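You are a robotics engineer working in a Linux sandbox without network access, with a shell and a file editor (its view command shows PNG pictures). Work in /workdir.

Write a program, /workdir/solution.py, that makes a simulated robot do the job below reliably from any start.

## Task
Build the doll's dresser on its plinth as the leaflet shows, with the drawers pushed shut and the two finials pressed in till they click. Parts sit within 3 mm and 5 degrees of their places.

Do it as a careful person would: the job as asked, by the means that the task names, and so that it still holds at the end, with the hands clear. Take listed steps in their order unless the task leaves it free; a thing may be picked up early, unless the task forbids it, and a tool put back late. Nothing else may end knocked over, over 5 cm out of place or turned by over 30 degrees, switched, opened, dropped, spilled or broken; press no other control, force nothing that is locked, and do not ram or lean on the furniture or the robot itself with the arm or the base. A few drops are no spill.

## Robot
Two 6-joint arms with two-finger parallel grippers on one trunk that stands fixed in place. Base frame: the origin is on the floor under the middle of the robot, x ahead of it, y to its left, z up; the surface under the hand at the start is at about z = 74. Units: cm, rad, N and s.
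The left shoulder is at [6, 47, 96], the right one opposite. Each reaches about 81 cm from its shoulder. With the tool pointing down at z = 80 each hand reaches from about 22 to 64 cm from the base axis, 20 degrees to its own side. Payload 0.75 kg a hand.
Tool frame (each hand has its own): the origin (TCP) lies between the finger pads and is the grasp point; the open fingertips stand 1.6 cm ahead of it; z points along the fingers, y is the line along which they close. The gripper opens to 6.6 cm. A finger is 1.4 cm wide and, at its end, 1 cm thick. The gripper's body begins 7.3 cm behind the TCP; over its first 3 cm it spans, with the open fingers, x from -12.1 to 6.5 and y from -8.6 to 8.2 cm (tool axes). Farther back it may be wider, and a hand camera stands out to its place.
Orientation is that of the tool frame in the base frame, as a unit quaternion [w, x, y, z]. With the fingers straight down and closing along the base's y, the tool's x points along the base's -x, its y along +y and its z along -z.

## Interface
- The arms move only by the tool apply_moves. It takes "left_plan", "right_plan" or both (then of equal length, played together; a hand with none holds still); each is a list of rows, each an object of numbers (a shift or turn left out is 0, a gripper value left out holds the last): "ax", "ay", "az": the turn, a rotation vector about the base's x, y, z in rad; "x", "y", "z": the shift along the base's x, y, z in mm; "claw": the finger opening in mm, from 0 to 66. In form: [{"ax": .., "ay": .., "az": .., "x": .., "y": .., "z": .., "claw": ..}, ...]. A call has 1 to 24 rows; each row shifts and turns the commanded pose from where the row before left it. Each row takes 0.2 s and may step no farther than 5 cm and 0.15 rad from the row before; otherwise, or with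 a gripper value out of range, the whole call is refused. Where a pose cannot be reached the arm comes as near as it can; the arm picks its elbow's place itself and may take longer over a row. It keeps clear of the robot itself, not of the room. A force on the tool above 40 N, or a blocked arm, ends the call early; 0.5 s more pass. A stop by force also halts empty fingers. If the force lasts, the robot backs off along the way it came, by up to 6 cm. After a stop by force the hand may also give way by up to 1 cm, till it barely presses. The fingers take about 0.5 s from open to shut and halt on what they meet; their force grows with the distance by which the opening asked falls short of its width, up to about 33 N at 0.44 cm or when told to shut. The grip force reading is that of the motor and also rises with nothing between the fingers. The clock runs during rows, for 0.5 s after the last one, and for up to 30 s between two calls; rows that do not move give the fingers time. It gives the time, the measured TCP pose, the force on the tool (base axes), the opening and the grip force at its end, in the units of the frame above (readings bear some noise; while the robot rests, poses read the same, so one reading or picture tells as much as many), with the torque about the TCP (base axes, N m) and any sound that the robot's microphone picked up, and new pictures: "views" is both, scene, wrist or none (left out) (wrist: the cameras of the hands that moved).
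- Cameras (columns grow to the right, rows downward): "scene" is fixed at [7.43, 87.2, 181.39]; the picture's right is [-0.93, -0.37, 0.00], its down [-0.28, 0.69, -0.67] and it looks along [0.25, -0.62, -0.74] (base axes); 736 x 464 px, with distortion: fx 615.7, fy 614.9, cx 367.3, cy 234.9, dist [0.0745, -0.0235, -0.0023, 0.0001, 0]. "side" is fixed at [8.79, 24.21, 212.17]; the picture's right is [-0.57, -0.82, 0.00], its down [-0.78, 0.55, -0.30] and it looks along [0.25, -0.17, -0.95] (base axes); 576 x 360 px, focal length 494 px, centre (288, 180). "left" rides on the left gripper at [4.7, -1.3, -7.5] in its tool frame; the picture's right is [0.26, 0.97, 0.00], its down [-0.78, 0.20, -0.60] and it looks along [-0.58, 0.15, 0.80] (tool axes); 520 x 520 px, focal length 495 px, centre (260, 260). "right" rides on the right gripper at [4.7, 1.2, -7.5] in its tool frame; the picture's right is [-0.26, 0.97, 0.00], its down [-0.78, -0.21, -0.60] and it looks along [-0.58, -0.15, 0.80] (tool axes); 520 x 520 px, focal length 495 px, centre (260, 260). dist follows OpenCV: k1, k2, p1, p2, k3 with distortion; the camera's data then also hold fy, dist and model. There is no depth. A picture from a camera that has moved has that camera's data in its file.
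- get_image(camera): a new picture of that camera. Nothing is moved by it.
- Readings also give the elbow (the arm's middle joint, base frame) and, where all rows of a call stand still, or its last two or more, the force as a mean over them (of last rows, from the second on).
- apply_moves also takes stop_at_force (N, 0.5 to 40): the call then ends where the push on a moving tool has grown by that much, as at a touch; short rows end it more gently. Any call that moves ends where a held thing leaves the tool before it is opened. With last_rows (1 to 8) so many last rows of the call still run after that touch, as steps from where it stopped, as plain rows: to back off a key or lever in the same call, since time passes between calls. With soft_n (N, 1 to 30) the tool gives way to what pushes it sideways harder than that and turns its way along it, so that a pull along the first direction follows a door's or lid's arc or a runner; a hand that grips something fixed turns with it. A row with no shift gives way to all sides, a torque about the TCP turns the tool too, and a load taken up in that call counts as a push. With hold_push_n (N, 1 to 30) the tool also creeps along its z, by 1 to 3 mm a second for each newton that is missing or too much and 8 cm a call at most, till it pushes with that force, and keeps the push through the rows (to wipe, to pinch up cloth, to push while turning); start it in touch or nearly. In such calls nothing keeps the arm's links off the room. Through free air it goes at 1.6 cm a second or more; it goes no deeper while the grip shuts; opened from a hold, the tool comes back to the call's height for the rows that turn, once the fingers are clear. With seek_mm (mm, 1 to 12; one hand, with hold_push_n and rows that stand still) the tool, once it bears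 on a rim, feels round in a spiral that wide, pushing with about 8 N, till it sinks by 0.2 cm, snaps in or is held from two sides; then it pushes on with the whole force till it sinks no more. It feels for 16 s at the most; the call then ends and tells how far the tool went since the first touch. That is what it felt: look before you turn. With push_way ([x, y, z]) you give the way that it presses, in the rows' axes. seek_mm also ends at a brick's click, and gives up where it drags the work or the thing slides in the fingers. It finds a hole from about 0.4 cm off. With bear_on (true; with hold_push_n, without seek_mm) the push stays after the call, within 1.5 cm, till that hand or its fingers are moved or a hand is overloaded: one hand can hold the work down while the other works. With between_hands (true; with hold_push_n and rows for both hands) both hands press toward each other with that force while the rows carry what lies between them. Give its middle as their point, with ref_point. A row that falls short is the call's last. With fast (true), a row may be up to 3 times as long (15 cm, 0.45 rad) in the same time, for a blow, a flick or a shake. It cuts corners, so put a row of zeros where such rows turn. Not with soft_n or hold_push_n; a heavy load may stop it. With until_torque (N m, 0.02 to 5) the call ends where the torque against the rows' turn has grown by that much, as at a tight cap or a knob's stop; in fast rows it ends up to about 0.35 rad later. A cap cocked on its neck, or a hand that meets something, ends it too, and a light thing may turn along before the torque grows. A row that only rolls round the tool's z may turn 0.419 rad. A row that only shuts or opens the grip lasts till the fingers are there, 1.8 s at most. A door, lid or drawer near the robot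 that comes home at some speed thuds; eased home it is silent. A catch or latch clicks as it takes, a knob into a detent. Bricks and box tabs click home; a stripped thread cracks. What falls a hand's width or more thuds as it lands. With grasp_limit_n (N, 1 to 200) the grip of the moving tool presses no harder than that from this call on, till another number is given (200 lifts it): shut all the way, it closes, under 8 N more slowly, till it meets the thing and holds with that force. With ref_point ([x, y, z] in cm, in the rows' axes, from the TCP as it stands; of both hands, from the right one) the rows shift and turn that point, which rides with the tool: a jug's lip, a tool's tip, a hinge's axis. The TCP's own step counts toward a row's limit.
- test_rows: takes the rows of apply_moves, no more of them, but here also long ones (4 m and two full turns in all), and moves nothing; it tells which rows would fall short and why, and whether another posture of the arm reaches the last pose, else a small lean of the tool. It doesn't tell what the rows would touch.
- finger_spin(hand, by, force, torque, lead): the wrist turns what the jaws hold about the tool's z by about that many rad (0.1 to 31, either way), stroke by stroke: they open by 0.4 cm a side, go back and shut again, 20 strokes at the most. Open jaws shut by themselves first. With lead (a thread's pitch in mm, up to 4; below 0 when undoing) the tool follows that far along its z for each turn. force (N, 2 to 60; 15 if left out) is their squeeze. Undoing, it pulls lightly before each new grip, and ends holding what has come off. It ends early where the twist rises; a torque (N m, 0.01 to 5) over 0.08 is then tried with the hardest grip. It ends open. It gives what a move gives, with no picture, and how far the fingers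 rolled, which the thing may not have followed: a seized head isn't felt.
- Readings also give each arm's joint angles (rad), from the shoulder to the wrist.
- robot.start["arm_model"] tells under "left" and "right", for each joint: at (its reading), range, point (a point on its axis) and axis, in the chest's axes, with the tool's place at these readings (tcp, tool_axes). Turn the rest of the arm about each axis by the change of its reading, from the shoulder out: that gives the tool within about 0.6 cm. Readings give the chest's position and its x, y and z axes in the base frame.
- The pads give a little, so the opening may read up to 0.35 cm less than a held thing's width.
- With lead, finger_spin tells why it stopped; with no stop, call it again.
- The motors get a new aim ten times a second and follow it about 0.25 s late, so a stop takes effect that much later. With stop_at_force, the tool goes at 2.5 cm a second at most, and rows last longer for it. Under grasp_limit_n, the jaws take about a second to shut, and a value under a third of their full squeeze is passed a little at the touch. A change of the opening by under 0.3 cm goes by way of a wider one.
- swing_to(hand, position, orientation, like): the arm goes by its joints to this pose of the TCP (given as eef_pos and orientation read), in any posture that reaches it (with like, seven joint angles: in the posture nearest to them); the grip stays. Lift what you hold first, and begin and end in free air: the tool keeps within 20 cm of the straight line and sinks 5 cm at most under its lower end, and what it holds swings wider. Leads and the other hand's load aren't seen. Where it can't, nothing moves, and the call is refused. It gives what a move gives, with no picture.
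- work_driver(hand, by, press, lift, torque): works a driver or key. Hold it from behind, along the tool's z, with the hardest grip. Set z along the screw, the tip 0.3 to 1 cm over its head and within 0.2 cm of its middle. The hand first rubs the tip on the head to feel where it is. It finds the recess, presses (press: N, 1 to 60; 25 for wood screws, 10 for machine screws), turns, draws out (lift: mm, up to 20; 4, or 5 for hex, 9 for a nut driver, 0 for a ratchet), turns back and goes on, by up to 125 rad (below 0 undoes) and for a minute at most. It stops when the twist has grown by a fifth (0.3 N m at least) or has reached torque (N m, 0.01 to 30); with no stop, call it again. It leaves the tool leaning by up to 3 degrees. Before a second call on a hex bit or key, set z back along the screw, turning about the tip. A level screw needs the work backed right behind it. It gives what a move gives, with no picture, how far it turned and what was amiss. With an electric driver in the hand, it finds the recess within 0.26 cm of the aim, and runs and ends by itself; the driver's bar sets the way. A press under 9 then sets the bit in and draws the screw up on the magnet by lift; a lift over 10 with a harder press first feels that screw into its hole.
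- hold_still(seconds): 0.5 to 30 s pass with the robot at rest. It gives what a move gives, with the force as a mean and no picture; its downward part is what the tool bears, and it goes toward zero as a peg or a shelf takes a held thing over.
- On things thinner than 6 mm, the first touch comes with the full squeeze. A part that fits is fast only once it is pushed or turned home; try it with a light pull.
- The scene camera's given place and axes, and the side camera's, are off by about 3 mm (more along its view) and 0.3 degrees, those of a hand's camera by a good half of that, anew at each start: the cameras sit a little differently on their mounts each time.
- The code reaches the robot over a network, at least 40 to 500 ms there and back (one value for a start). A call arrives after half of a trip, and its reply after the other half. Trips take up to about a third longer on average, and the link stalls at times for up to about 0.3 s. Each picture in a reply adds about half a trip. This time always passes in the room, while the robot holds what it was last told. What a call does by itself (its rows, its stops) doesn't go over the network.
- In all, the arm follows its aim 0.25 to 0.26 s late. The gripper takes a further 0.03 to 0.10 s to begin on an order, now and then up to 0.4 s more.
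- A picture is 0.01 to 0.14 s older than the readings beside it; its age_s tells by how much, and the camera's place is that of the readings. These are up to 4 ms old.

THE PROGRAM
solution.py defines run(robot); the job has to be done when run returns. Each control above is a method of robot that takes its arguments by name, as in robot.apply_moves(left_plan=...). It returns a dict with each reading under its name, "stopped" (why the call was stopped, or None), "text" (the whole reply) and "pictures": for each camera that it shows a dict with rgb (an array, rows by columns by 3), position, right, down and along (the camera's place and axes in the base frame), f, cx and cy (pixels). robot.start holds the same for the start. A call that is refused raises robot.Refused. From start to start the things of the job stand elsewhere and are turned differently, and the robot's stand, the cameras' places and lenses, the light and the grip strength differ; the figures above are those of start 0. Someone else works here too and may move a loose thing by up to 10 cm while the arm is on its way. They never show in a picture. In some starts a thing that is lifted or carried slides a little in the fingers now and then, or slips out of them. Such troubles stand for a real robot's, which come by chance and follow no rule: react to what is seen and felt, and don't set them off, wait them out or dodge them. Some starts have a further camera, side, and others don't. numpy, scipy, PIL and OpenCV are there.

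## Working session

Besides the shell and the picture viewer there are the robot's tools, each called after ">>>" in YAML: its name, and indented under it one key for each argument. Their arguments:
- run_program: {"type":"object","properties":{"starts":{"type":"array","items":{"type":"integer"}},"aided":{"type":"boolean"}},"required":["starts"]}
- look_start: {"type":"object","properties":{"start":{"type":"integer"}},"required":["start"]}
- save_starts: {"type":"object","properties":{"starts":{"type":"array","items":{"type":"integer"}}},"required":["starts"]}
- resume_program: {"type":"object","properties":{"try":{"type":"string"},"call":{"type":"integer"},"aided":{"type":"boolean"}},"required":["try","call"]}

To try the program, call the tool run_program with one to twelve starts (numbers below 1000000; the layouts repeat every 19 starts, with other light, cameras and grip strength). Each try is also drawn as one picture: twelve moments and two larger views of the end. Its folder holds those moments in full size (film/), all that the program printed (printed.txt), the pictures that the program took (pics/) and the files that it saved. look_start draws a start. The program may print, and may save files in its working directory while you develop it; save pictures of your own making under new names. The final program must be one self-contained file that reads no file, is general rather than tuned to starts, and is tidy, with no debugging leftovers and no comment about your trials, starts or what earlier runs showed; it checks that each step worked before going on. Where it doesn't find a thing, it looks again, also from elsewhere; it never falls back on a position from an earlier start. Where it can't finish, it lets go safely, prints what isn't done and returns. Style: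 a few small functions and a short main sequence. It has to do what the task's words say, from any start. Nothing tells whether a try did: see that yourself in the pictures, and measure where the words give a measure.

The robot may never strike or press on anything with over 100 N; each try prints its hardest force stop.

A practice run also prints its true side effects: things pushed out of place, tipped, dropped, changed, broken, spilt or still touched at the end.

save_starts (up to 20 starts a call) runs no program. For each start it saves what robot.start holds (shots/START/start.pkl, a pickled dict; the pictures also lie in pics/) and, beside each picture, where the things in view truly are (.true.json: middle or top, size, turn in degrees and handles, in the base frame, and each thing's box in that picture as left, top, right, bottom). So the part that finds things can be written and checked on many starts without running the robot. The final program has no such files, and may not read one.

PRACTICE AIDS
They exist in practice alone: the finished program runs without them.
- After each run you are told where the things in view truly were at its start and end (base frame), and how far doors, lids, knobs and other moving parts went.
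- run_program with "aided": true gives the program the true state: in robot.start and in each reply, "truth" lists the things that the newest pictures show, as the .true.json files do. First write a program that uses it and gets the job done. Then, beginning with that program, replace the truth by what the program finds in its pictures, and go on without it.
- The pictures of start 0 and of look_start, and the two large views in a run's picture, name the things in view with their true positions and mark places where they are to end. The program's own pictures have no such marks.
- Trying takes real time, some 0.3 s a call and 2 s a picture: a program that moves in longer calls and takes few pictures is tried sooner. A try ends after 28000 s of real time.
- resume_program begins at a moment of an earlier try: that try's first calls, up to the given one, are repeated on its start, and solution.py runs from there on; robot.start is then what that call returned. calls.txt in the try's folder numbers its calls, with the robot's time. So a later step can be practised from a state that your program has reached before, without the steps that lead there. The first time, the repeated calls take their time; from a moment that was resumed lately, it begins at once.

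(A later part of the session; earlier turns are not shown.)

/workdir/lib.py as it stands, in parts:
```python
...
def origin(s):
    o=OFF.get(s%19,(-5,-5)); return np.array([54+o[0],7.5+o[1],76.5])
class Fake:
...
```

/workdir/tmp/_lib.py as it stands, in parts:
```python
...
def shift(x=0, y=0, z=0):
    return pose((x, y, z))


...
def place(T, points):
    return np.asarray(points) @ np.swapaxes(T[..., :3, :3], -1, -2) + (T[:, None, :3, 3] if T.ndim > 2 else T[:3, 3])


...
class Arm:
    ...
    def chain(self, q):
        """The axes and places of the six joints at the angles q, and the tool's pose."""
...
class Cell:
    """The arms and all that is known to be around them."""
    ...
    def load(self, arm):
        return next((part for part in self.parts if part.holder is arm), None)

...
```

```bash
cd /workdir && cat dev/log.py dev/x.py lib.py show.py build.py tmp/t2.py
```

```text
import pickle, time, traceback, zlib, base64
np.set_printoptions(linewidth=220, suppress=True, precision=2)
DEV = dict(calls=0, looks=0, t=0, moves=[], truth=[])


class Spy:
    def __init__(self, robot):
        self.r, self.start, self.Refused = robot, robot.start, robot.Refused

    def __getattr__(self, name):
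        if name.startswith('__') or name == 'r': raise AttributeError(name)
        def call(**k):
            reply = getattr(self.r, name)(**k)
            DEV['calls'] += 1
            DEV['t'] = reply.get('t', DEV['t'])
            if reply.get('truth'): DEV['truth'] = reply['truth']
            if name != 'get_image':
                extra = [l for l in reply['text'].splitlines() if not l.startswith(('left', 'right', 'chest', 't:'))]
                if extra or reply['stopped']: say('   !!', name, reply['stopped'], extra)
            return reply
        return call


def say(*a):
    print(f"[{DEV['calls']} {DEV['t']:.0f}s]", *a, flush=True)


def fmt(v):
    v = np.asarray(v)
    return ' '.join(f'{x * 10:+.1f}' for x in v[:3]) + ('|' + ' '.join(f'{np.degrees(x):+.1f}' for x in v[3:]) if len(v) > 3 else '')


def state_of(cell):
    robot = cell.robot
    cell.robot = None
    for a in cell.arms: a.robot = None
    ids = {id(b): i for i, b in enumerate(cell.arms)}
    def thing(t): return {k: (ids[id(v)] if k == 'holder' and v is not None else v) for k, v in t.__dict__.items()}
    out = {k: ([thing(t) for t in v] if k in ('parts', 'fixtures', 'keep_off') else v) for k, v in cell.__dict__.items() if k != 'arms'}
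    out['arms'] = [{k: (thing(v) if k == 'camera' else v) for k, v in a.__dict__.items()} for a in cell.arms]
    out = pickle.dumps(out)
    cell.robot = robot
    for a in cell.arms: a.robot = robot
    return out


def cell_of(data, robot):
    d = pickle.loads(data)
    cell = Cell.__new__(Cell)
    arms = [Arm.__new__(Arm) for _ in range(2)]
    def thing(k):
        t = Thing(k['name'], k['pose']); t.__dict__.update(k)
        if t.holder is not None: t.holder = arms[t.holder]
        return t
    for a, k in zip(arms, d['arms']):
        a.__dict__.update(k); a.camera = thing(k['camera']); a.robot = robot
    cell.__dict__.update({k: ([thing(t) for t in v] if k in ('parts', 'fixtures', 'keep_off') else v) for k, v in d.items()})
    cell.arms, cell.robot = arms, robot
    return cell


def true_pose(cell, part):
    names = {'worktop': 'dresser worktop', 'red drawer': 'red doll drawer', 'blue drawer': 'blue doll drawer'}
    c = [t for t in DEV['truth'] if t['name'] == names.get(part.name, part.name)]
    if not c: return ''
    kit = cell.arms[0].kit[:3, 3]
    o = np.array([54 + 5 * round((kit[0] - 54) / 5), 7.5 + 5 * round((kit[1] - 7.5) / 5), 76.5])
    t = min(c, key=lambda t: norm(np.array(t['centre']) - o - part.where[:3, 3]))
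    return f" true-est {fmt(np.array(t['centre']) - o - part.where[:3, 3])} yaw {t['yaw'] + 90:.0f} tilt {t['tilt']}"


_look, _photo, _send, _follow = Cell.look, Cell.photo, Arm.send, Arm.follow


def look(cell, *arms):
    before, tools, poses = state_of(cell), [a.where for a in arms], {id(p): p.pose for p in cell.parts}
    t0 = time.process_time()
    views = _look(cell, *arms)
    DEV['looks'] += 1
    pickle.dump(dict(before=before, after=state_of(cell), arms=[a.name for a in arms], f=[v.f for v in views],
                     jpg=[cv2.imencode('.jpg', v.rgb, [cv2.IMWRITE_JPEG_QUALITY, 95, cv2.IMWRITE_JPEG_SAMPLING_FACTOR, cv2.IMWRITE_JPEG_SAMPLING_FACTOR_444])[1] for v in views]), open(f"look{DEV['looks']:03d}.pkl", 'wb'))
    everything = cell.parts + cell.fixtures
    say(f" look{DEV['looks']}", *[f'{a.name[0]} {fmt(step_to(T, a.where))}' for a, T in zip(arms, tools)],
        f"all {sum(p.edges_found for p in everything):.0f}/{sum(p.edges_in_view for p in everything):.0f}",
        *[f'MISSED {p.name} {p.edges_found:.0f}/{p.edges_in_view:.0f}' for p in cell.parts if p.missed])
    p = DEV.get('part')
    if p in cell.parts:
        say(f"     {p.name} {p.edges_found:.0f}/{p.edges_in_view:.0f} at {p.where[:3, 3]} {np.degrees(step_to(np.eye(4), p.where)[3:]).round(1)} changed {fmt(step_to(poses[id(p)], p.pose))}" + true_pose(cell, p))
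    DEV['moves'].append(('look', [(a.name, a.reading, a.error, a.doubt) for a in arms]))
    return views


def follow(arm, path, force=None, opening=None, **k):
    start, sag, friction = arm.angles, arm.sag, arm.friction
    out = _follow(arm, path, force, opening, **k)
    reply = out[0]
    DEV['moves'].append(('move', arm.name, start, np.array(path), arm.order, arm.reading, arm.error, force, sag, friction, out[2], DEV.get('phase'), reply[arm.name + '_ft_force']))
    if DEV.get('loud', 1) and DEV.get('phase') != 'travel':
        say(f"       {arm.name[0]} move {fmt(step_to(arm.tool(start), arm.tool(path[-1]))[:3])} miss {fmt(step_to(arm.tool(path[-1]), arm.where))} F {reply[arm.name + '_ft_force']} open {arm.opening}", '' if force is None else f'push {force}')
    return out


Cell.look, Arm.follow = look, follow


def traced(name, show=lambda *a, **k: ''):
    inner = globals()[name]
    def outer(*a, **k):
        phase, DEV['phase'] = DEV.get('phase'), name
        for x in a:
            if isinstance(x, Thing): DEV['part'] = x
        if show: say(name, show(*a, **k))
        try:
            return inner(*a, **k)
        except Mishap as e:
            say('   MISHAP in', name, e)
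            raise
        finally:
            DEV['phase'] = phase
    globals()[name] = outer


def leg_text(leg):
    return f"{leg.arm.name} w{leg.width} at {place(leg.tool, PAD).round(1)} z{leg.tool[:3, 2].round(2)} cam{leg.tool[:3, 0].round(1)}"


traced('travel', None)
traced('take', lambda c, p, l: f'{p.name} at {p.where[:3, 3]} {leg_text(l)}')
traced('fit_in', lambda c, p, s: f'{p.name} to {s.goal[:3, 3]}')
traced('hand_over')
traced('lay_down', lambda c, p, b: f'{b.pose[:3, 3]} {b.pose[:3, :3].round(1).tolist()}')
traced('let_go')
traced('survey')
_build = build


def build(cell, step):
    index = [s is step for s in STEPS].index(True)
    pickle.dump(dict(state=state_of(cell), calls=DEV['calls'], index=index), open(f'state{index:02d}.pkl', 'wb'))
    say(f'=== STEP {index} {step.name}')
    try:
        return _build(cell, step)
    finally:
        pickle.dump(DEV['moves'], open('moves.pkl', 'wb'))


_run = run


def run(robot):
    t0 = time.time()
    try:
        globals().get('dev_run', _run)(Spy(robot))
    except Exception:
        print(traceback.format_exc())
    pickle.dump(DEV['moves'], open('moves.pkl', 'wb'))
    say('real', round(time.time() - t0), 'cpu', round(time.process_time()))
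def dev_run(robot):
    DEV['loud'] = 0
    cell = Cell(robot, find_kit(robot.start["pictures"]["scene"]))
    data = []
    for arm in cell.arms:
        travel(cell, cell.other(arm), RESTING)
        n = 0
        while n < 16:
            T = pose((dice.uniform(-18, 2), -arm.sign * dice.uniform(-6, 28), dice.uniform(12, 22))) @ turn(Z, dice.uniform(-60, 60)) @ turn(Y, 180 - dice.uniform(0, 90)) @ turn(Z, dice.uniform(-180, 180))
            q = arm.solve(T)
            if not strain(q) < .3 or room_for_arm(arm, q[None], OPEN, cell.obstacles())[0] < 3: continue
            n += 1
            try:
                travel(cell, arm, q)
                centre = arm.order.copy()
                for k in range(7):
                    size = dice.choice([.6, 1, 1.5])
                    side = dice.choice([-1, 1], 6)
                    order = arm.reading - (0, .02, .014, 0, .002, 0) + side * (np.array([.007, .02, .014, .005, .003, .005]) + dice.uniform(0, .012, 6) * size)
                    count = dice.choice([1, 2, 4])
                    o0, r0 = arm.order, arm.reading
                    rep = arm.send(np.linspace(o0, order, count + 1)[1:])
                    data.append((arm.name, r0, o0, order, arm.reading, count, rep[arm.name + '_ft_force'], rep[arm.name + '_torque']))
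            except Mishap as e:
                say(e)
    pickle.dump(data, open('fr.pkl', 'wb'))
import build as _b
open('/workdir/tmp/_lib.py','w').write(_b.source())
exec(compile(_b.source(),'/workdir/tmp/_lib.py','exec'))
from tools import load,truth,save,sheet,hcat,up
import pickle,time,sys
np.set_printoptions(linewidth=200,suppress=True,precision=2)
OFF={0:(0,0),8:(0,0),11:(0,0),1:(-5,0),3:(0,5),15:(0,5),17:(0,5),4:(-5,10),6:(5,10),7:(0,-5),16:(0,-5),18:(5,0)}
def origin(s):
    o=OFF.get(s%19,(-5,-5)); return np.array([54+o[0],7.5+o[1],76.5])
class Fake:
    class Refused(Exception): pass
    def __init__(s,start): s.start=start
def overlay(view,things,k=2,rot=True):
    e=visible_edges(view,things); t,w=match(view,things,e,3); at=view.project(edge_points(things,e))
    im=cv2.resize(view.rgb,None,fx=k,fy=k,interpolation=cv2.INTER_CUBIC)
    for u,o,w in zip(at,norm(t-at,axis=1),w):
        cv2.circle(im,tuple(np.round(((u+.5)*k-.5)*8).astype(int).tolist()),8 if k>1 else 5,(0,255,255) if o<1 and w>.05 else (255,0,255),-1,cv2.LINE_AA,3)
    h=cv2.resize(draw(view,things).hidden.astype(np.uint8),None,fx=k,fy=k,interpolation=cv2.INTER_NEAREST)
    cv2.drawContours(im,cv2.findContours(h,cv2.RETR_LIST,cv2.CHAIN_APPROX_NONE)[0],-1,(255,128,0),1)
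    return np.rot90(im,2) if rot else im
"""show.py RUN n1 n2 ... : overlays of looks (after fit); -b before; -r raw"""
from lib import *
import glob
exec(open('/workdir/dev/log.py').read().split('_look, _photo')[0])
def rundir(r): return sorted(glob.glob(f'/workdir/runs/{r}*'))[0]
def getlook(run,n,key='after'):
    d=pickle.load(open(f'{rundir(run)}/look{n:03d}.pkl','rb')); c=cell_of(d[key],None)
    arms=[a for name in d['arms'] for a in c.arms if a.name==name]
    views=[View(dict(rgb=cv2.imdecode(j,1),f=f,cx=260,cy=260),a.camera) for j,f,a in zip(d['jpg'],d['f'],arms)]
    return c,views
if __name__=='__main__':
    a=sys.argv[2:]; ns=[int(x) for x in a if x[0]!='-']; ims=[];lab=[]; k=2 if '-2' in a else 1
    for n in ns:
        c,views=getlook(sys.argv[1],n,'before' if '-b' in a else 'after')
        for v in views:
            ims.append(np.rot90(up(v.rgb,k),2) if '-r' in a else overlay(v,c.scenery(),k)); lab.append(f'{n}{v.camera.holder.name[0]}')
    sheet('a',ims,min(len(ims),3 if k==1 else 2),lab)
"""build.py [dev-file ...]: concatenates src/*.py (and dev files) into solution.py"""
import glob,sys
def source(extra=()):
    parts=[open(f).read().strip('\n') for f in sorted(glob.glob('/workdir/src/*.py'))+list(extra)]
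    return '\n\n\n'.join(parts)+'\n'
if __name__=='__main__':
    s=source(sys.argv[1:]); open('/workdir/solution.py','w').write(s); print(len(s.splitlines()),'lines')
import sys; sys.path.insert(0,'/workdir')
from lib import *
def mkcell(s):
    c=Cell(Fake(load(s)),shift(*origin(s)))
    for t in truth(s):
        if 'doll' in t['name']: c.parts.append(Thing(t['name'].replace('doll ',''),shift(*(np.array(t['centre'])-origin(s)))@turn(Z,t['yaw']+90),LET_GO))
    c.lost=[]; return c
def desc(P,leg):
    T=P@leg.tool; z=T[:3,2]; sp=place(leg.tool,PAD)
    return f"{leg.arm.name[0].upper()}[w{leg.width} at {sp.round(1)} z{leg.tool[:3,2].round(1)} cam{leg.tool[:3,0].round(1)}]"
def sim(s,verbose=True):
    c=mkcell(s)
    for step in STEPS:
        t=time.time()
        opts=[(plan(c,p,step),p) for p in c.parts if p.name==step.name and p.goal is None][:1]
        (cost,leg,nxt),p=min(opts,key=lambda o:o[0][0]); out=f'{s} {step.name:14s} {cost:.1f} '
        for _ in range(4):
            if not np.isfinite(cost): out+=' FAIL'; break
            out+=desc(p.where,leg)
            if nxt is None: break
            if isinstance(nxt,Leg):
                out+=' >hand> '; p.holder=nxt.arm; p.pose=inv(nxt.tool); p.width=nxt.width
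            else:
                out+=f' >down {nxt.pose[:3,3].round(0)} yaw {np.degrees(np.arctan2(nxt.pose[1,0],nxt.pose[0,0])):.0f} up{nxt.pose[2,:3].round(0)}> '; p.holder=None; p.pose=nxt.pose
            cost,leg,nxt=plan(c,p,step)
        p.holder=None; p.pose=p.goal=step.goal
        print(out,f'({time.time()-t:.0f}s)',flush=True)
if __name__=='__main__':
    for s in map(int,sys.argv[1:]): sim(s)
```

```bash
cd /workdir; cat tools.py; ls runs; ls runs/007_start1 | head -30; cat runs/006_start0/printed.txt | head -150
```

```text
import pickle, json, numpy as np, cv2
from PIL import Image
def load(s): return pickle.load(open(f'/workdir/shots/{s}/start.pkl','rb'))
def truth(s):
    out={}
    import glob
    for f in glob.glob(f'/workdir/shots/{s}/pics/*.true.json'):
        for t in json.load(open(f))['things']:
            out[(t['name'],tuple(t['centre']))]=t
    return sorted(out.values(), key=lambda t:(t['name'],t['centre']))
def up(a,k): return cv2.resize(a,None,fx=k,fy=k,interpolation=cv2.INTER_CUBIC)
def save(n,a): Image.fromarray(a).save(f'/workdir/tmp/{n}.png')
def sheet(name,ims,n=3,labels=None):
    ims=[np.ascontiguousarray(i).copy() for i in ims]
    for k,i in enumerate(ims): cv2.putText(i,str(labels[k] if labels else k),(5,18),0,0.6,(255,0,255),2)
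    while len(ims)%n: ims.append(np.zeros_like(ims[0]))
    save(name,np.vstack([np.hstack(ims[i:i+n]) for i in range(0,len(ims),n)]))
def rectify(pic,C,o,u,v,ur,vr,k=100):
    """plane point o + a u + b v ; a to the right, b upward; ticks each 0.5 cm"""
    a=np.arange(ur[0],ur[1],1/k); b=np.arange(vr[1],vr[0],-1/k)
    P=np.array(o,float)+a[None,:,None]*np.array(u,float)+b[:,None,None]*np.array(v,float)
    P=(P-C[:3,3])@C[:3,:3]; U=(P[...,:2]/P[...,2:]*pic['f']+[pic['cx']-.5,pic['cy']-.5]).astype(np.float32)
    im=cv2.remap(pic['rgb'],U[...,0],U[...,1],cv2.INTER_CUBIC)
    for x in np.arange(np.ceil(ur[0]*2)/2,ur[1],.5):
        for y in np.arange(np.ceil(vr[0]*2)/2,vr[1],.5):
            cv2.drawMarker(im,(int(round((x-ur[0])*k)),int(round((vr[1]-y)*k))),(0,0,255) if (x%1==0 and y%1==0) else (0,200,255),cv2.MARKER_CROSS,9 if x or y else 25)
    return im
def hcat(ims):
    H=max(i.shape[0] for i in ims); return np.hstack([np.pad(i,((0,H-i.shape[0]),(0,6),(0,0))) for i in ims])
002_start1
003_start1
004_start14
004_start4
005_start4
006_start0
007_start1
007_start2
007_start3
calls.txt
film
film.png
fr.pkl
moves.pkl
pics
printed.txt
solution.py
[0 0s] survey 
[3 7s]  look1 l -2.5 +2.3 -0.4|-3.4 +1.5 -0.9 all 1290/1661
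[6 37s]  look2 r -2.1 +6.5 -3.7|+0.7 -0.9 +0.5 all 1296/1437
[6 37s] red drawer [-7.59 21.41  1.32] [-0.45 -0.59 27.26]  true-est -1.1 +0.9 +1.8 yaw 27 tilt 0
[6 37s] red drawer [-9.53  4.12  1.41] [-177.34   28.45    0.15]  true-est +0.3 +0.8 +0.9 yaw -18 tilt 0
[6 37s] blue drawer [-17.44 -30.81   1.32] [179.74   0.05  -0.5 ]  true-est -0.6 +0.1 +1.8 yaw 0 tilt 0
[6 37s] blue drawer [ -8.38 -30.8    1.35] [-179.94   -0.44   -0.48]  true-est -1.2 -0.0 +1.5 yaw 0 tilt 0
[6 37s] === STEP 0 cupboard side
[6 37s] take cupboard side at [-16.36  12.51   4.6 ] left w0.6 at [0.  0.  2.6] z[ 0.64  0.   -0.77] cam[0.8 0.  0.6]
[9 57s]  look3 l +3.4 -0.2 +1.4|+0.5 -0.4 +0.2 all 504/768
[9 57s]      cupboard side 111/202 at [-16.37  12.4    4.6 ] [-1.7 -0.3  0.3] changed -0.1 -1.1 +0.0|-1.6 -0.2 +0.2 true-est +0.7 +1.0 +0.0 yaw 0 tilt 0
[10 59s]        l move -0.8 +3.0 -6.4 miss +0.3 +0.2 -0.2|+0.1 -0.1 -0.1 F [1.8, -7.1, -3.7] open 6.61 
[11 60s]        l move +15.9 -0.7 -18.9 miss +2.5 -2.5 +3.0|-0.5 -0.4 +0.1 F [-4.2, 5.2, 3.9] open 1.59 
[12 62s]        l move +0.7 +2.4 -6.9 miss +0.5 +0.2 -0.1|+0.0 +0.0 +0.0 F [0.1, -0.7, 4.1] open 1.59 
[14 66s]        l move +0.0 -0.0 +33.0 miss +1.4 -0.4 +2.1|-0.4 -0.2 +0.4 F [-0.5, 1.4, -5.9] open 0.57 
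[14 66s] fit_in cupboard side to [-0.35 -6.2   4.9 ]
[18 75s]  look4 l -0.9 -1.4 +0.4|-0.4 +0.3 +0.2 r +2.8 -0.5 +4.7|+0.2 -0.4 -0.5 all 2194/2651
[18 75s]      cupboard side 247/324 at [-0.55 -6.18  6.43] [0.1 1.4 0.5] changed -0.6 -0.9 -0.4|+0.2 -0.5 -0.1 true-est +0.5 -0.2 -0.3 yaw 0 tilt 1
[19 77s]        l move +1.4 -0.1 -3.5 miss -0.0 -0.7 +1.3|-0.0 +0.3 +0.1 F [5.5, -7.9, 0.2] open 0.57 
[20 79s]        l move +0.0 +0.7 -1.3 miss -0.3 -1.1 -0.3|-0.1 +0.3 -0.1 F [4.6, -9.0, -0.1] open 0.57 
[21 80s]        l move +0.3 +1.1 +0.3 miss -0.8 -1.0 -3.2|+0.0 -0.1 -0.2 F [9.1, -14.1, -1.8] open 0.57 
[22 81s]        l move +0.8 +1.0 +3.2 miss -1.4 -2.0 -1.4|-0.1 +0.3 -0.3 F [2.2, -3.6, -4.1] open 0.57 
[24 81s]  look5 l +0.1 +1.3 -0.5|+0.1 +0.1 +0.1 r -0.7 -0.5 -1.5|-0.0 +0.0 -0.0 all 2037/2527
[24 81s]      cupboard side 228/312 at [-0.49 -6.27  5.9 ] [ 0.1  0.4 -0.2] changed -0.1 -0.0 +0.0|+0.0 -0.1 +0.0 true-est -0.1 -0.3 -0.0 yaw 0 tilt 0
[25 83s]        l move +1.2 +0.7 +2.1 miss -1.4 +0.5 -4.2|+0.0 +0.2 -0.2 F [8.8, -13.1, -3.0] open 0.57 
[26 84s]        l move +1.4 -0.5 +4.2 miss -0.4 +0.5 -2.0|-0.1 +0.2 -0.0 F [-6.2, 10.0, -0.6] open 0.57 
[27 86s]        l move +0.4 -0.5 +2.0 miss +0.7 +0.5 +2.4|-0.2 +0.1 +0.4 F [-9.1, 12.2, -0.3] open 0.57 
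[28 87s]        l move -0.7 -0.5 -2.4 miss -1.3 +1.4 -4.0|+0.5 +0.2 -0.1 F [4.1, -5.0, 2.2] open 0.57 
[29 88s]        l move +1.3 -1.4 -4.0 miss +0.5 +0.9 -3.2|+0.0 +0.6 +0.2 F [-7.8, 14.1, 4.1] open 0.57 push [-0. -0. -2.]
[30 89s]        l move -0.5 -0.9 -0.8 miss +0.1 +1.6 -1.1|-0.1 +0.6 +0.5 F [3.2, -2.6, 5.4] open 0.57 push [-0. -0. -4.]
[32 89s]  look6 l -0.1 -1.2 +1.3|-0.1 -0.1 -0.1 r -0.2 -1.5 -0.7|+0.0 +0.1 +0.0 all 1861/2620
[32 89s]      cupboard side 212/303 at [-0.38 -6.17  4.94] [-0.3  0.5  0.4] changed +0.0 -0.0 -0.0|+0.0 +0.0 -0.0 true-est -0.2 -0.3 -0.4 yaw 0 tilt 0
[32 89s] let_go 
[34 94s]        l move -22.5 +0.2 +26.8 miss -0.1 +1.2 -5.4|+0.8 +0.3 -0.3 F [8.8, -12.1, -3.3] open 1.57 
[36 94s]  look7 l -0.0 +0.4 -0.4|+0.1 +0.1 +0.1 r -0.0 -0.3 -0.2|-0.0 +0.0 -0.0 all 2012/2806
[36 94s]      cupboard side 391/497 at [-0.35 -6.18  5.  ] [-0.1 -0.4  0.4] changed +0.3 -0.0 +0.6|+0.2 -0.9 +0.1 true-est -0.5 -0.2 -1.0 yaw 0 tilt 0
[36 94s] === STEP 1 cupboard side
[36 94s] take cupboard side at [-16.37  17.22   4.6 ] left w0.6 at [0.  0.  2.6] z[ 0.64  0.   -0.77] cam[0.8 0.  0.6]
[38 100s]  look8 l +0.4 -1.6 +0.4|+0.0 -0.1 -0.3 all 565/835
[38 100s]      cupboard side 213/302 at [-16.36  17.2    4.61] [ 0.1 -0.2 -0. ] changed +0.1 -0.2 +0.1|-0.0 +0.1 +0.1 true-est -0.4 +0.0 -0.1 yaw 0 tilt 0
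[39 102s]        l move +2.3 +1.4 -9.2 miss +0.9 -2.0 +1.4|-0.7 -0.2 -0.3 F [-4.4, 4.1, 3.2] open 6.57 
[40 104s]        l move +15.2 +2.1 -20.5 miss +0.5 -2.0 +1.0|-0.4 -0.4 -0.2 F [-4.5, 4.3, 4.7] open 1.52 
[41 105s]        l move +2.8 +2.0 -4.9 miss +0.9 -2.0 +1.8|-0.6 -0.3 -0.5 F [-3.8, 3.7, 4.0] open 1.52 
[42 106s]        l move -0.9 +2.0 -1.8 miss +0.2 +0.8 -0.3|-0.1 +0.0 +0.3 F [-1.5, 4.0, 2.0] open 1.52 
[44 111s]        l move -0.0 +0.0 +33.0 miss +0.1 -0.2 +1.8|-0.4 -0.0 +0.5 F [0.9, 0.3, -6.6] open 0.57 
[44 111s] fit_in cupboard side to [-0.35  0.    4.9 ]
[48 118s]  look9 l +0.4 +1.4 -1.9|-0.0 +0.3 +0.2 r +2.2 +0.3 +5.1|+0.1 -0.4 +0.2 all 1829/2479
[48 118s]      cupboard side 262/338 at [-0.66  0.28  6.45] [0.5 1.  0.4] changed +1.1 -0.9 -0.7|+0.2 -0.1 -0.3 true-est -0.4 +0.2 -0.5 yaw 0 tilt 1
[49 120s]        l move +2.7 -2.3 -3.1 miss -1.3 +2.5 -4.2|+0.6 +0.7 +0.1 F [-4.6, 5.1, 5.3] open 0.57 
[50 122s]        l move +1.3 -2.5 +4.2 miss -0.6 -0.5 -2.6|-0.0 +0.2 -0.1 F [0.5, 0.7, -3.7] open 0.57 
[51 123s]        l move +0.6 +0.5 +2.6 miss -0.1 -0.0 -1.6|-0.0 +0.0 +0.1 F [2.7, -2.7, -3.8] open 0.57 
[52 124s]        l move +0.1 +0.0 +1.6 miss -0.1 -0.0 -1.6|-0.0 +0.0 +0.1 F [3.0, -3.4, -3.1] open 0.57 
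[54 124s]  look10 l -0.5 -0.5 +0.1|-0.0 +0.0 +0.0 r +0.1 +0.1 +0.2|-0.0 +0.0 +0.0 all 1938/2466
[54 124s]      cupboard side 269/344 at [-0.39 -0.04  6.01] [-0.1  0.   0.1] changed +0.0 +0.0 +0.0|-0.0 +0.0 -0.0 true-est -0.1 +0.4 -0.1 yaw 0 tilt 0
[55 127s]        l move +0.5 +0.4 +1.2 miss +0.0 -1.1 -0.8|-0.1 -0.2 -0.1 F [6.4, -8.4, -0.9] open 0.57 
[56 128s]        l move -0.0 +1.1 +0.8 miss -1.4 -0.5 -2.0|+0.0 +0.4 -0.1 F [-2.5, 2.8, -3.1] open 0.57 
[57 129s]        l move +1.4 +0.5 +2.0 miss -0.2 -1.3 +0.1|-0.3 -0.1 -0.1 F [7.0, -7.5, -2.3] open 0.57 
[58 130s]        l move +0.2 +1.3 -0.1 miss -1.2 -0.2 -0.7|+0.1 +0.2 -0.0 F [-5.7, 6.1, 0.3] open 0.57 
[59 132s]        l move +1.2 +0.2 -7.3 miss -1.0 +0.8 -4.3|-0.1 +0.4 +0.2 F [-0.7, 2.0, 5.3] open 0.57 push [-0. -0. -2.]
[60 133s]        l move +1.0 -0.8 +0.3 miss +0.1 +0.0 +0.1|-0.9 +0.9 +1.0 F [-7.8, 9.3, 7.5] open 0.57 push [-0. -0. -4.]
[62 133s]  look11 l -0.3 -0.0 -0.6|+0.1 +0.0 +0.0 r +0.3 +0.1 +0.2|+0.1 +0.1 +0.0 all 1466/2458
[62 133s]      cupboard side 226/324 at [-0.39 -0.02  4.85] [-0.6  0.7  1. ] changed +0.2 +0.1 +0.2|+0.0 +0.2 +0.1 true-est -0.1 +0.2 +0.5 yaw 1 tilt 0
[62 133s] let_go 
[64 138s]        l move -21.9 +0.1 +27.3 miss -0.0 -0.2 -4.9|+0.3 +0.2 -0.2 F [9.1, -10.3, -4.1] open 1.55 
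[66 138s]  look12 l -0.1 -0.2 -0.1|-0.1 +0.1 +0.2 r +0.1 +0.0 +0.2|+0.1 +0.1 +0.0 all 1868/2747
[66 138s]      cupboard side 381/507 at [-0.35 -0.03  4.83] [-0.1 -0.1  0.9] changed +0.3 -0.1 -0.2|+0.6 -0.8 -0.0 true-est -0.5 +0.3 +0.7 yaw 1 tilt 0
[66 138s] real 239 cpu 53
```

```bash
cd /workdir && cat > tmp/fr.py <<'EOF'
import sys; sys.path.insert(0,'/workdir')
from lib import *
np.set_printoptions(precision=1,linewidth=220)
for s in (1,2,3):
    D=pickle.load(open(f'runs/007_start{s}/fr.pkl','rb'))
    for name in ('left','right'):
        d=[x for x in D if x[0]==name]
        r0,o0,o,r=[np.array([x[k] for x in d]) for k in (1,2,3,4)]
        n=np.array([x[5] for x in d])
        print(s,name,len(d))
        e=(r-o)*1000; mv=(r-r0)*1000
        for j in range(6):
            up_=mv[:,j]>2; dn=mv[:,j]<-2; st=~up_&~dn
            print('  j',j,'up n%d %.1f sd %.1f'%(up_.sum(),e[up_,j].mean(),e[up_,j].std()),' dn n%d %.1f sd %.1f'%(dn.sum(),e[dn,j].mean(),e[dn,j].std()),' stuck',st.sum())
EOF
python3 tmp/fr.py
```

```text
1 left 112
  j 0 up n54 -4.6 sd 2.2  dn n56 3.3 sd 2.9  stuck 2
  j 1 up n65 10.2 sd 4.0  dn n42 31.7 sd 5.7  stuck 5
  j 2 up n27 -2.5 sd 3.8  dn n65 7.6 sd 7.0  stuck 20
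  j 3 up n62 3.0 sd 4.8  dn n41 3.6 sd 3.5  stuck 9
  j 4 up n37 0.9 sd 5.0  dn n66 0.0 sd 6.2  stuck 9
  j 5 up n34 -6.7 sd 4.3  dn n66 -0.5 sd 4.9  stuck 12
1 right 112
  j 0 up n46 -6.5 sd 1.8  dn n53 5.7 sd 1.9  stuck 13
  j 1 up n57 8.1 sd 2.8  dn n54 31.8 sd 5.8  stuck 1
  j 2 up n58 2.8 sd 3.5  dn n52 19.5 sd 4.4  stuck 2
  j 3 up n47 -0.6 sd 4.3  dn n56 2.2 sd 4.5  stuck 9
  j 4 up n35 -2.1 sd 4.2  dn n66 -1.5 sd 3.9  stuck 11
  j 5 up n43 -1.4 sd 4.7  dn n59 1.8 sd 4.0  stuck 10
2 left 112
  j 0 up n52 -5.6 sd 1.9  dn n47 4.9 sd 1.9  stuck 13
  j 1 up n64 6.2 sd 3.0  dn n46 30.5 sd 5.6  stuck 2
  j 2 up n55 7.5 sd 6.2  dn n52 22.1 sd 4.6  stuck 5
  j 3 up n62 1.0 sd 3.3  dn n45 2.8 sd 3.7  stuck 5
  j 4 up n35 -2.1 sd 3.0  dn n65 -2.8 sd 4.6  stuck 12
  j 5 up n57 -0.3 sd 5.5  dn n46 2.8 sd 4.5  stuck 9
2 right 112
  j 0 up n63 -4.2 sd 1.9  dn n45 5.7 sd 1.8  stuck 4
  j 1 up n55 11.9 sd 8.1  dn n52 32.4 sd 4.1  stuck 5
  j 2 up n33 0.6 sd 3.2  dn n63 7.9 sd 8.7  stuck 16
  j 3 up n62 1.7 sd 6.4  dn n44 -0.8 sd 8.0  stuck 6
  j 4 up n69 3.9 sd 5.0  dn n30 2.5 sd 5.2  stuck 13
  j 5 up n48 -1.7 sd 7.0  dn n53 -0.2 sd 5.7  stuck 11
3 left 112
  j 0 up n56 -2.1 sd 2.1  dn n47 6.1 sd 2.1  stuck 9
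  j 1 up n63 4.8 sd 3.0  dn n48 27.9 sd 5.4  stuck 1
  j 2 up n48 3.9 sd 3.5  dn n60 16.1 sd 3.9  stuck 4
  j 3 up n69 4.1 sd 6.1  dn n37 3.3 sd 3.7  stuck 6
  j 4 up n40 0.4 sd 3.8  dn n59 2.2 sd 3.9  stuck 13
  j 5 up n36 -3.9 sd 3.8  dn n61 1.7 sd 5.8  stuck 15
3 right 112
  j 0 up n54 -4.9 sd 1.2  dn n45 6.5 sd 1.3  stuck 13
  j 1 up n47 10.9 sd 2.4  dn n61 37.7 sd 4.2  stuck 4
  j 2 up n47 0.6 sd 4.2  dn n60 12.7 sd 5.7  stuck 5
  j 3 up n58 1.9 sd 5.3  dn n42 4.5 sd 4.2  stuck 12
  j 4 up n50 0.2 sd 4.3  dn n51 0.7 sd 4.4  stuck 11
  j 5 up n51 -2.6 sd 3.7  dn n46 2.0 sd 5.3  stuck 15
```

```bash
cd /workdir && cat > tmp/fr2.py <<'EOF'
import sys; sys.path.insert(0,'/workdir')
from lib import *
np.set_printoptions(precision=1,linewidth=220)
def grav(arm,q):
    axes,places,T=arm.chain(q)
    # lumped masses: elbow, wrist, hand (at -11 z), bracket (x=-9,z=-11)
    pts=[places[:,2],places[:,4],place(T,[[0,0,-10.]])[:,0],place(T,[[-9,0,-11.]])[:,0]]
    first=[2,3,6,6]
    G=np.zeros((len(q),6,4))
    for k,p in enumerate(pts):
        for j in range(6):
            if j<first[k] or (k==1 and j<3): G[:,j,k]=(np.cross(p-places[:,j],-Z)*axes[:,j]).sum(1)*9.81/100
    return G
for s in (1,2,3):
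    D=pickle.load(open(f'runs/007_start{s}/fr.pkl','rb'))
    c=Cell(Fake(load(s)),shift(*origin(s)))
    for arm in c.arms:
        d=[x for x in D if x[0]==arm.name]
        r0,o0,o,r=[np.array([x[k] for x in d]) for k in (1,2,3,4)]
        n=np.array([x[5] for x in d])
        G=grav(arm,r)
        e=(r-o)*1000; mv=(r-r0)*1000
        print(s,arm.name)
        for j in range(6):
            ok=abs(mv[:,j])>2; sg=np.sign(mv[ok,j])
            g=G[ok,j]@np.array([1,1,1,.1])
            A=np.c_[np.ones(ok.sum()),sg,g,sg*abs(g)]
            x,res,*_=np.linalg.lstsq(A,e[ok,j],rcond=None)
            rr=e[ok,j]-A@x
            A2=np.c_[A,mv[ok,j],(o-o0)[ok,j]*1000/n[ok], r[ok,j]]
            x2=np.linalg.lstsq(A2,e[ok,j],rcond=None)[0]
            print('  j',j,'g %.1f+-%.1f'%(g.mean(),g.std()),x.round(2).tolist(),'sd %.1f'%rr.std(),'| +move,speed,q',x2.round(2).tolist(),'sd %.1f'%(e[ok,j]-A2@x2).std())
EOF
python3 tmp/fr2.py
```

```text
1 left
  j 0 g 0.0+-0.0 [-0.62, -3.96, 0.0, 0.0] sd 2.6 | +move,speed,q [2.26, -5.23, -0.0, -0.0, 0.24, -0.13, -3.22] sd 2.1
  j 1 g 10.2+-2.0 [0.11, -5.75, 2.07, -0.56] sd 3.0 | +move,speed,q [5.42, -12.2, 1.65, -0.4, 0.36, -0.02, -3.69] sd 2.4
  j 2 g 5.7+-0.7 [1.42, -9.87, 0.2, 0.85] sd 6.2 | +move,speed,q [-25.47, -6.04, 2.62, 0.32, 0.04, -0.13, 7.88] sd 5.4
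  j 3 g 0.4+-0.3 [0.25, -1.6, 7.91, 1.31] sd 3.6 | +move,speed,q [0.85, -2.84, 5.06, 1.57, 0.32, -0.31, -0.28] sd 3.2
  j 4 g -0.3+-0.4 [2.85, -1.17, 9.57, 1.36] sd 3.8 | +move,speed,q [-1.89, -0.86, 8.8, 0.29, 0.16, -0.21, 4.24] sd 3.6
  j 5 g 0.0+-0.0 [-3.45, -4.04, -1.69, 28.29] sd 4.7 | +move,speed,q [-2.22, -6.77, -11.51, 11.73, 0.56, -0.22, -0.04] sd 3.8
1 right
  j 0 g 0.0+-0.0 [-0.41, -6.1, 0.0, 0.0] sd 1.8 | +move,speed,q [1.28, -7.52, -0.0, -0.0, 0.21, -0.03, -1.77] sd 1.5
  j 1 g 10.8+-1.8 [-1.36, -4.38, 1.98, -0.72] sd 2.1 | +move,speed,q [10.39, -7.17, 0.64, -0.68, 0.22, -0.04, 7.01] sd 1.8
  j 2 g 5.8+-0.5 [5.99, -12.33, 0.89, 0.7] sd 3.9 | +move,speed,q [-8.75, -12.01, 2.68, -0.06, 0.45, -0.09, 3.32] sd 2.7
  j 3 g 0.3+-0.3 [-0.37, -0.44, 5.15, -3.95] sd 4.1 | +move,speed,q [-0.38, -3.02, 4.52, -2.76, 0.44, -0.3, 0.28] sd 3.2
  j 4 g -0.2+-0.5 [-1.68, 0.22, 0.75, -1.61] sd 4.0 | +move,speed,q [-5.61, -2.46, -0.44, -0.58, 0.42, -0.28, 4.54] sd 3.2
  j 5 g -0.0+-0.0 [0.13, -3.24, 18.82, 52.69] sd 4.1 | +move,speed,q [0.04, -4.96, 15.1, 33.96, 0.45, -0.35, -0.29] sd 3.2
2 left
  j 0 g 0.0+-0.0 [-0.37, -5.27, 0.0, 0.0] sd 1.9 | +move,speed,q [-1.38, -6.42, -0.0, -0.0, 0.15, -0.02, 1.12] sd 1.8
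  j 1 g 11.2+-1.9 [-0.28, -1.3, 1.66, -0.98] sd 2.6 | +move,speed,q [-2.16, -8.42, 2.23, -0.65, 0.31, -0.04, -9.1] sd 2.2
  j 2 g 5.9+-0.4 [11.17, -14.14, 0.63, 1.17] sd 5.4 | +move,speed,q [31.98, -27.0, -2.17, 1.91, 0.74, -0.1, -2.99] sd 3.1
  j 3 g 0.4+-0.3 [2.35, -0.58, -1.02, -0.73] sd 3.4 | +move,speed,q [1.25, -6.07, -0.72, 1.64, 0.52, -0.13, -0.3] sd 2.4
  j 4 g -0.2+-0.4 [-2.38, 1.47, -0.88, -3.57] sd 4.0 | +move,speed,q [-2.09, -0.52, -1.25, -3.79, 0.4, -0.24, 0.22] sd 3.5
  j 5 g -0.0+-0.0 [1.12, -2.47, -4.63, 26.09] sd 5.0 | +move,speed,q [0.84, -3.78, -16.2, -1.98, 0.46, -0.28, -1.0] sd 4.2
2 right
  j 0 g 0.0+-0.0 [0.77, -4.94, 0.0, 0.0] sd 1.9 | +move,speed,q [1.62, -6.55, -0.0, -0.0, 0.19, -0.0, -1.23] sd 1.6
  j 1 g 11.1+-1.7 [-5.07, -10.3, 2.46, -0.09] sd 5.0 | +move,speed,q [-4.29, -8.27, 2.39, -0.15, 0.02, -0.13, 0.61] sd 4.9
  j 2 g 5.9+-0.5 [7.23, -19.69, -0.46, 2.7] sd 7.1 | +move,speed,q [-20.46, -18.28, 2.19, 1.9, 0.35, -0.18, 8.74] sd 5.5
  j 3 g 0.3+-0.3 [-3.42, 1.23, 15.86, -4.6] sd 5.9 | +move,speed,q [-3.3, -2.62, 3.7, -0.13, 0.48, -0.37, -5.3] sd 4.7
  j 4 g 0.1+-0.4 [2.9, -0.12, 4.87, 0.86] sd 4.6 | +move,speed,q [2.12, -2.04, 4.31, 0.52, 0.46, -0.42, 0.8] sd 4.0
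  j 5 g -0.0+-0.0 [-1.01, -3.73, 3.98, 76.53] sd 6.2 | +move,speed,q [-0.53, -7.69, -0.09, 31.42, 0.64, -0.25, -1.55] sd 4.2
3 left
  j 0 g 0.0+-0.0 [1.99, -4.12, 0.0, 0.0] sd 2.1 | +move,speed,q [1.3, -6.15, -0.0, -0.0, 0.18, 0.05, 0.55] sd 1.8
  j 1 g 10.8+-1.6 [-4.83, -0.41, 1.96, -1.04] sd 2.6 | +move,speed,q [-3.83, -6.37, 2.19, -0.8, 0.26, -0.03, -6.5] sd 2.2
  j 2 g 5.6+-0.7 [3.17, -4.01, 1.21, -0.38] sd 3.6 | +move,speed,q [5.7, -9.43, 0.83, -0.45, 0.48, -0.1, 0.78] sd 2.5
  j 3 g 0.4+-0.2 [0.9, 0.17, 6.49, 0.49] sd 5.2 | +move,speed,q [-0.15, -2.98, -0.33, 0.07, 0.42, -0.27, -3.7] sd 3.7
  j 4 g -0.2+-0.4 [2.03, -1.2, 4.66, 0.38] sd 3.4 | +move,speed,q [0.54, -3.47, 4.22, 0.36, 0.38, -0.13, 1.62] sd 3.0
  j 5 g 0.0+-0.0 [-0.56, -4.64, -38.26, 56.89] sd 4.7 | +move,speed,q [-0.22, -6.57, -34.18, 31.53, 0.52, -0.25, 0.05] sd 3.9
3 right
  j 0 g 0.0+-0.0 [0.83, -5.72, 0.0, 0.0] sd 1.3 | +move,speed,q [0.73, -6.76, -0.0, -0.0, 0.11, 0.02, 0.11] sd 1.2
  j 1 g 13.0+-1.3 [6.54, -0.87, 1.37, -0.97] sd 2.5 | +move,speed,q [4.67, -6.38, 1.7, -0.76, 0.27, -0.04, -5.04] sd 2.2
  j 2 g 6.0+-0.4 [-4.41, -6.41, 1.84, 0.07] sd 5.0 | +move,speed,q [-2.94, -5.36, 1.92, -0.68, 0.45, -0.23, -0.05] sd 4.1
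  j 3 g 0.5+-0.3 [-0.32, -1.22, 7.32, -0.56] sd 4.2 | +move,speed,q [-0.16, -2.79, 2.98, -0.42, 0.44, -0.46, -2.2] sd 2.9
  j 4 g -0.1+-0.4 [0.97, 0.04, 7.01, -0.81] sd 3.5 | +move,speed,q [-0.81, -3.05, 6.59, 0.69, 0.52, -0.33, 1.74] sd 2.7
  j 5 g -0.0+-0.0 [0.28, -3.9, 18.24, 36.48] sd 4.4 | +move,speed,q [0.14, -6.73, 9.3, 18.25, 0.59, -0.24, 0.16] sd 3.3
```

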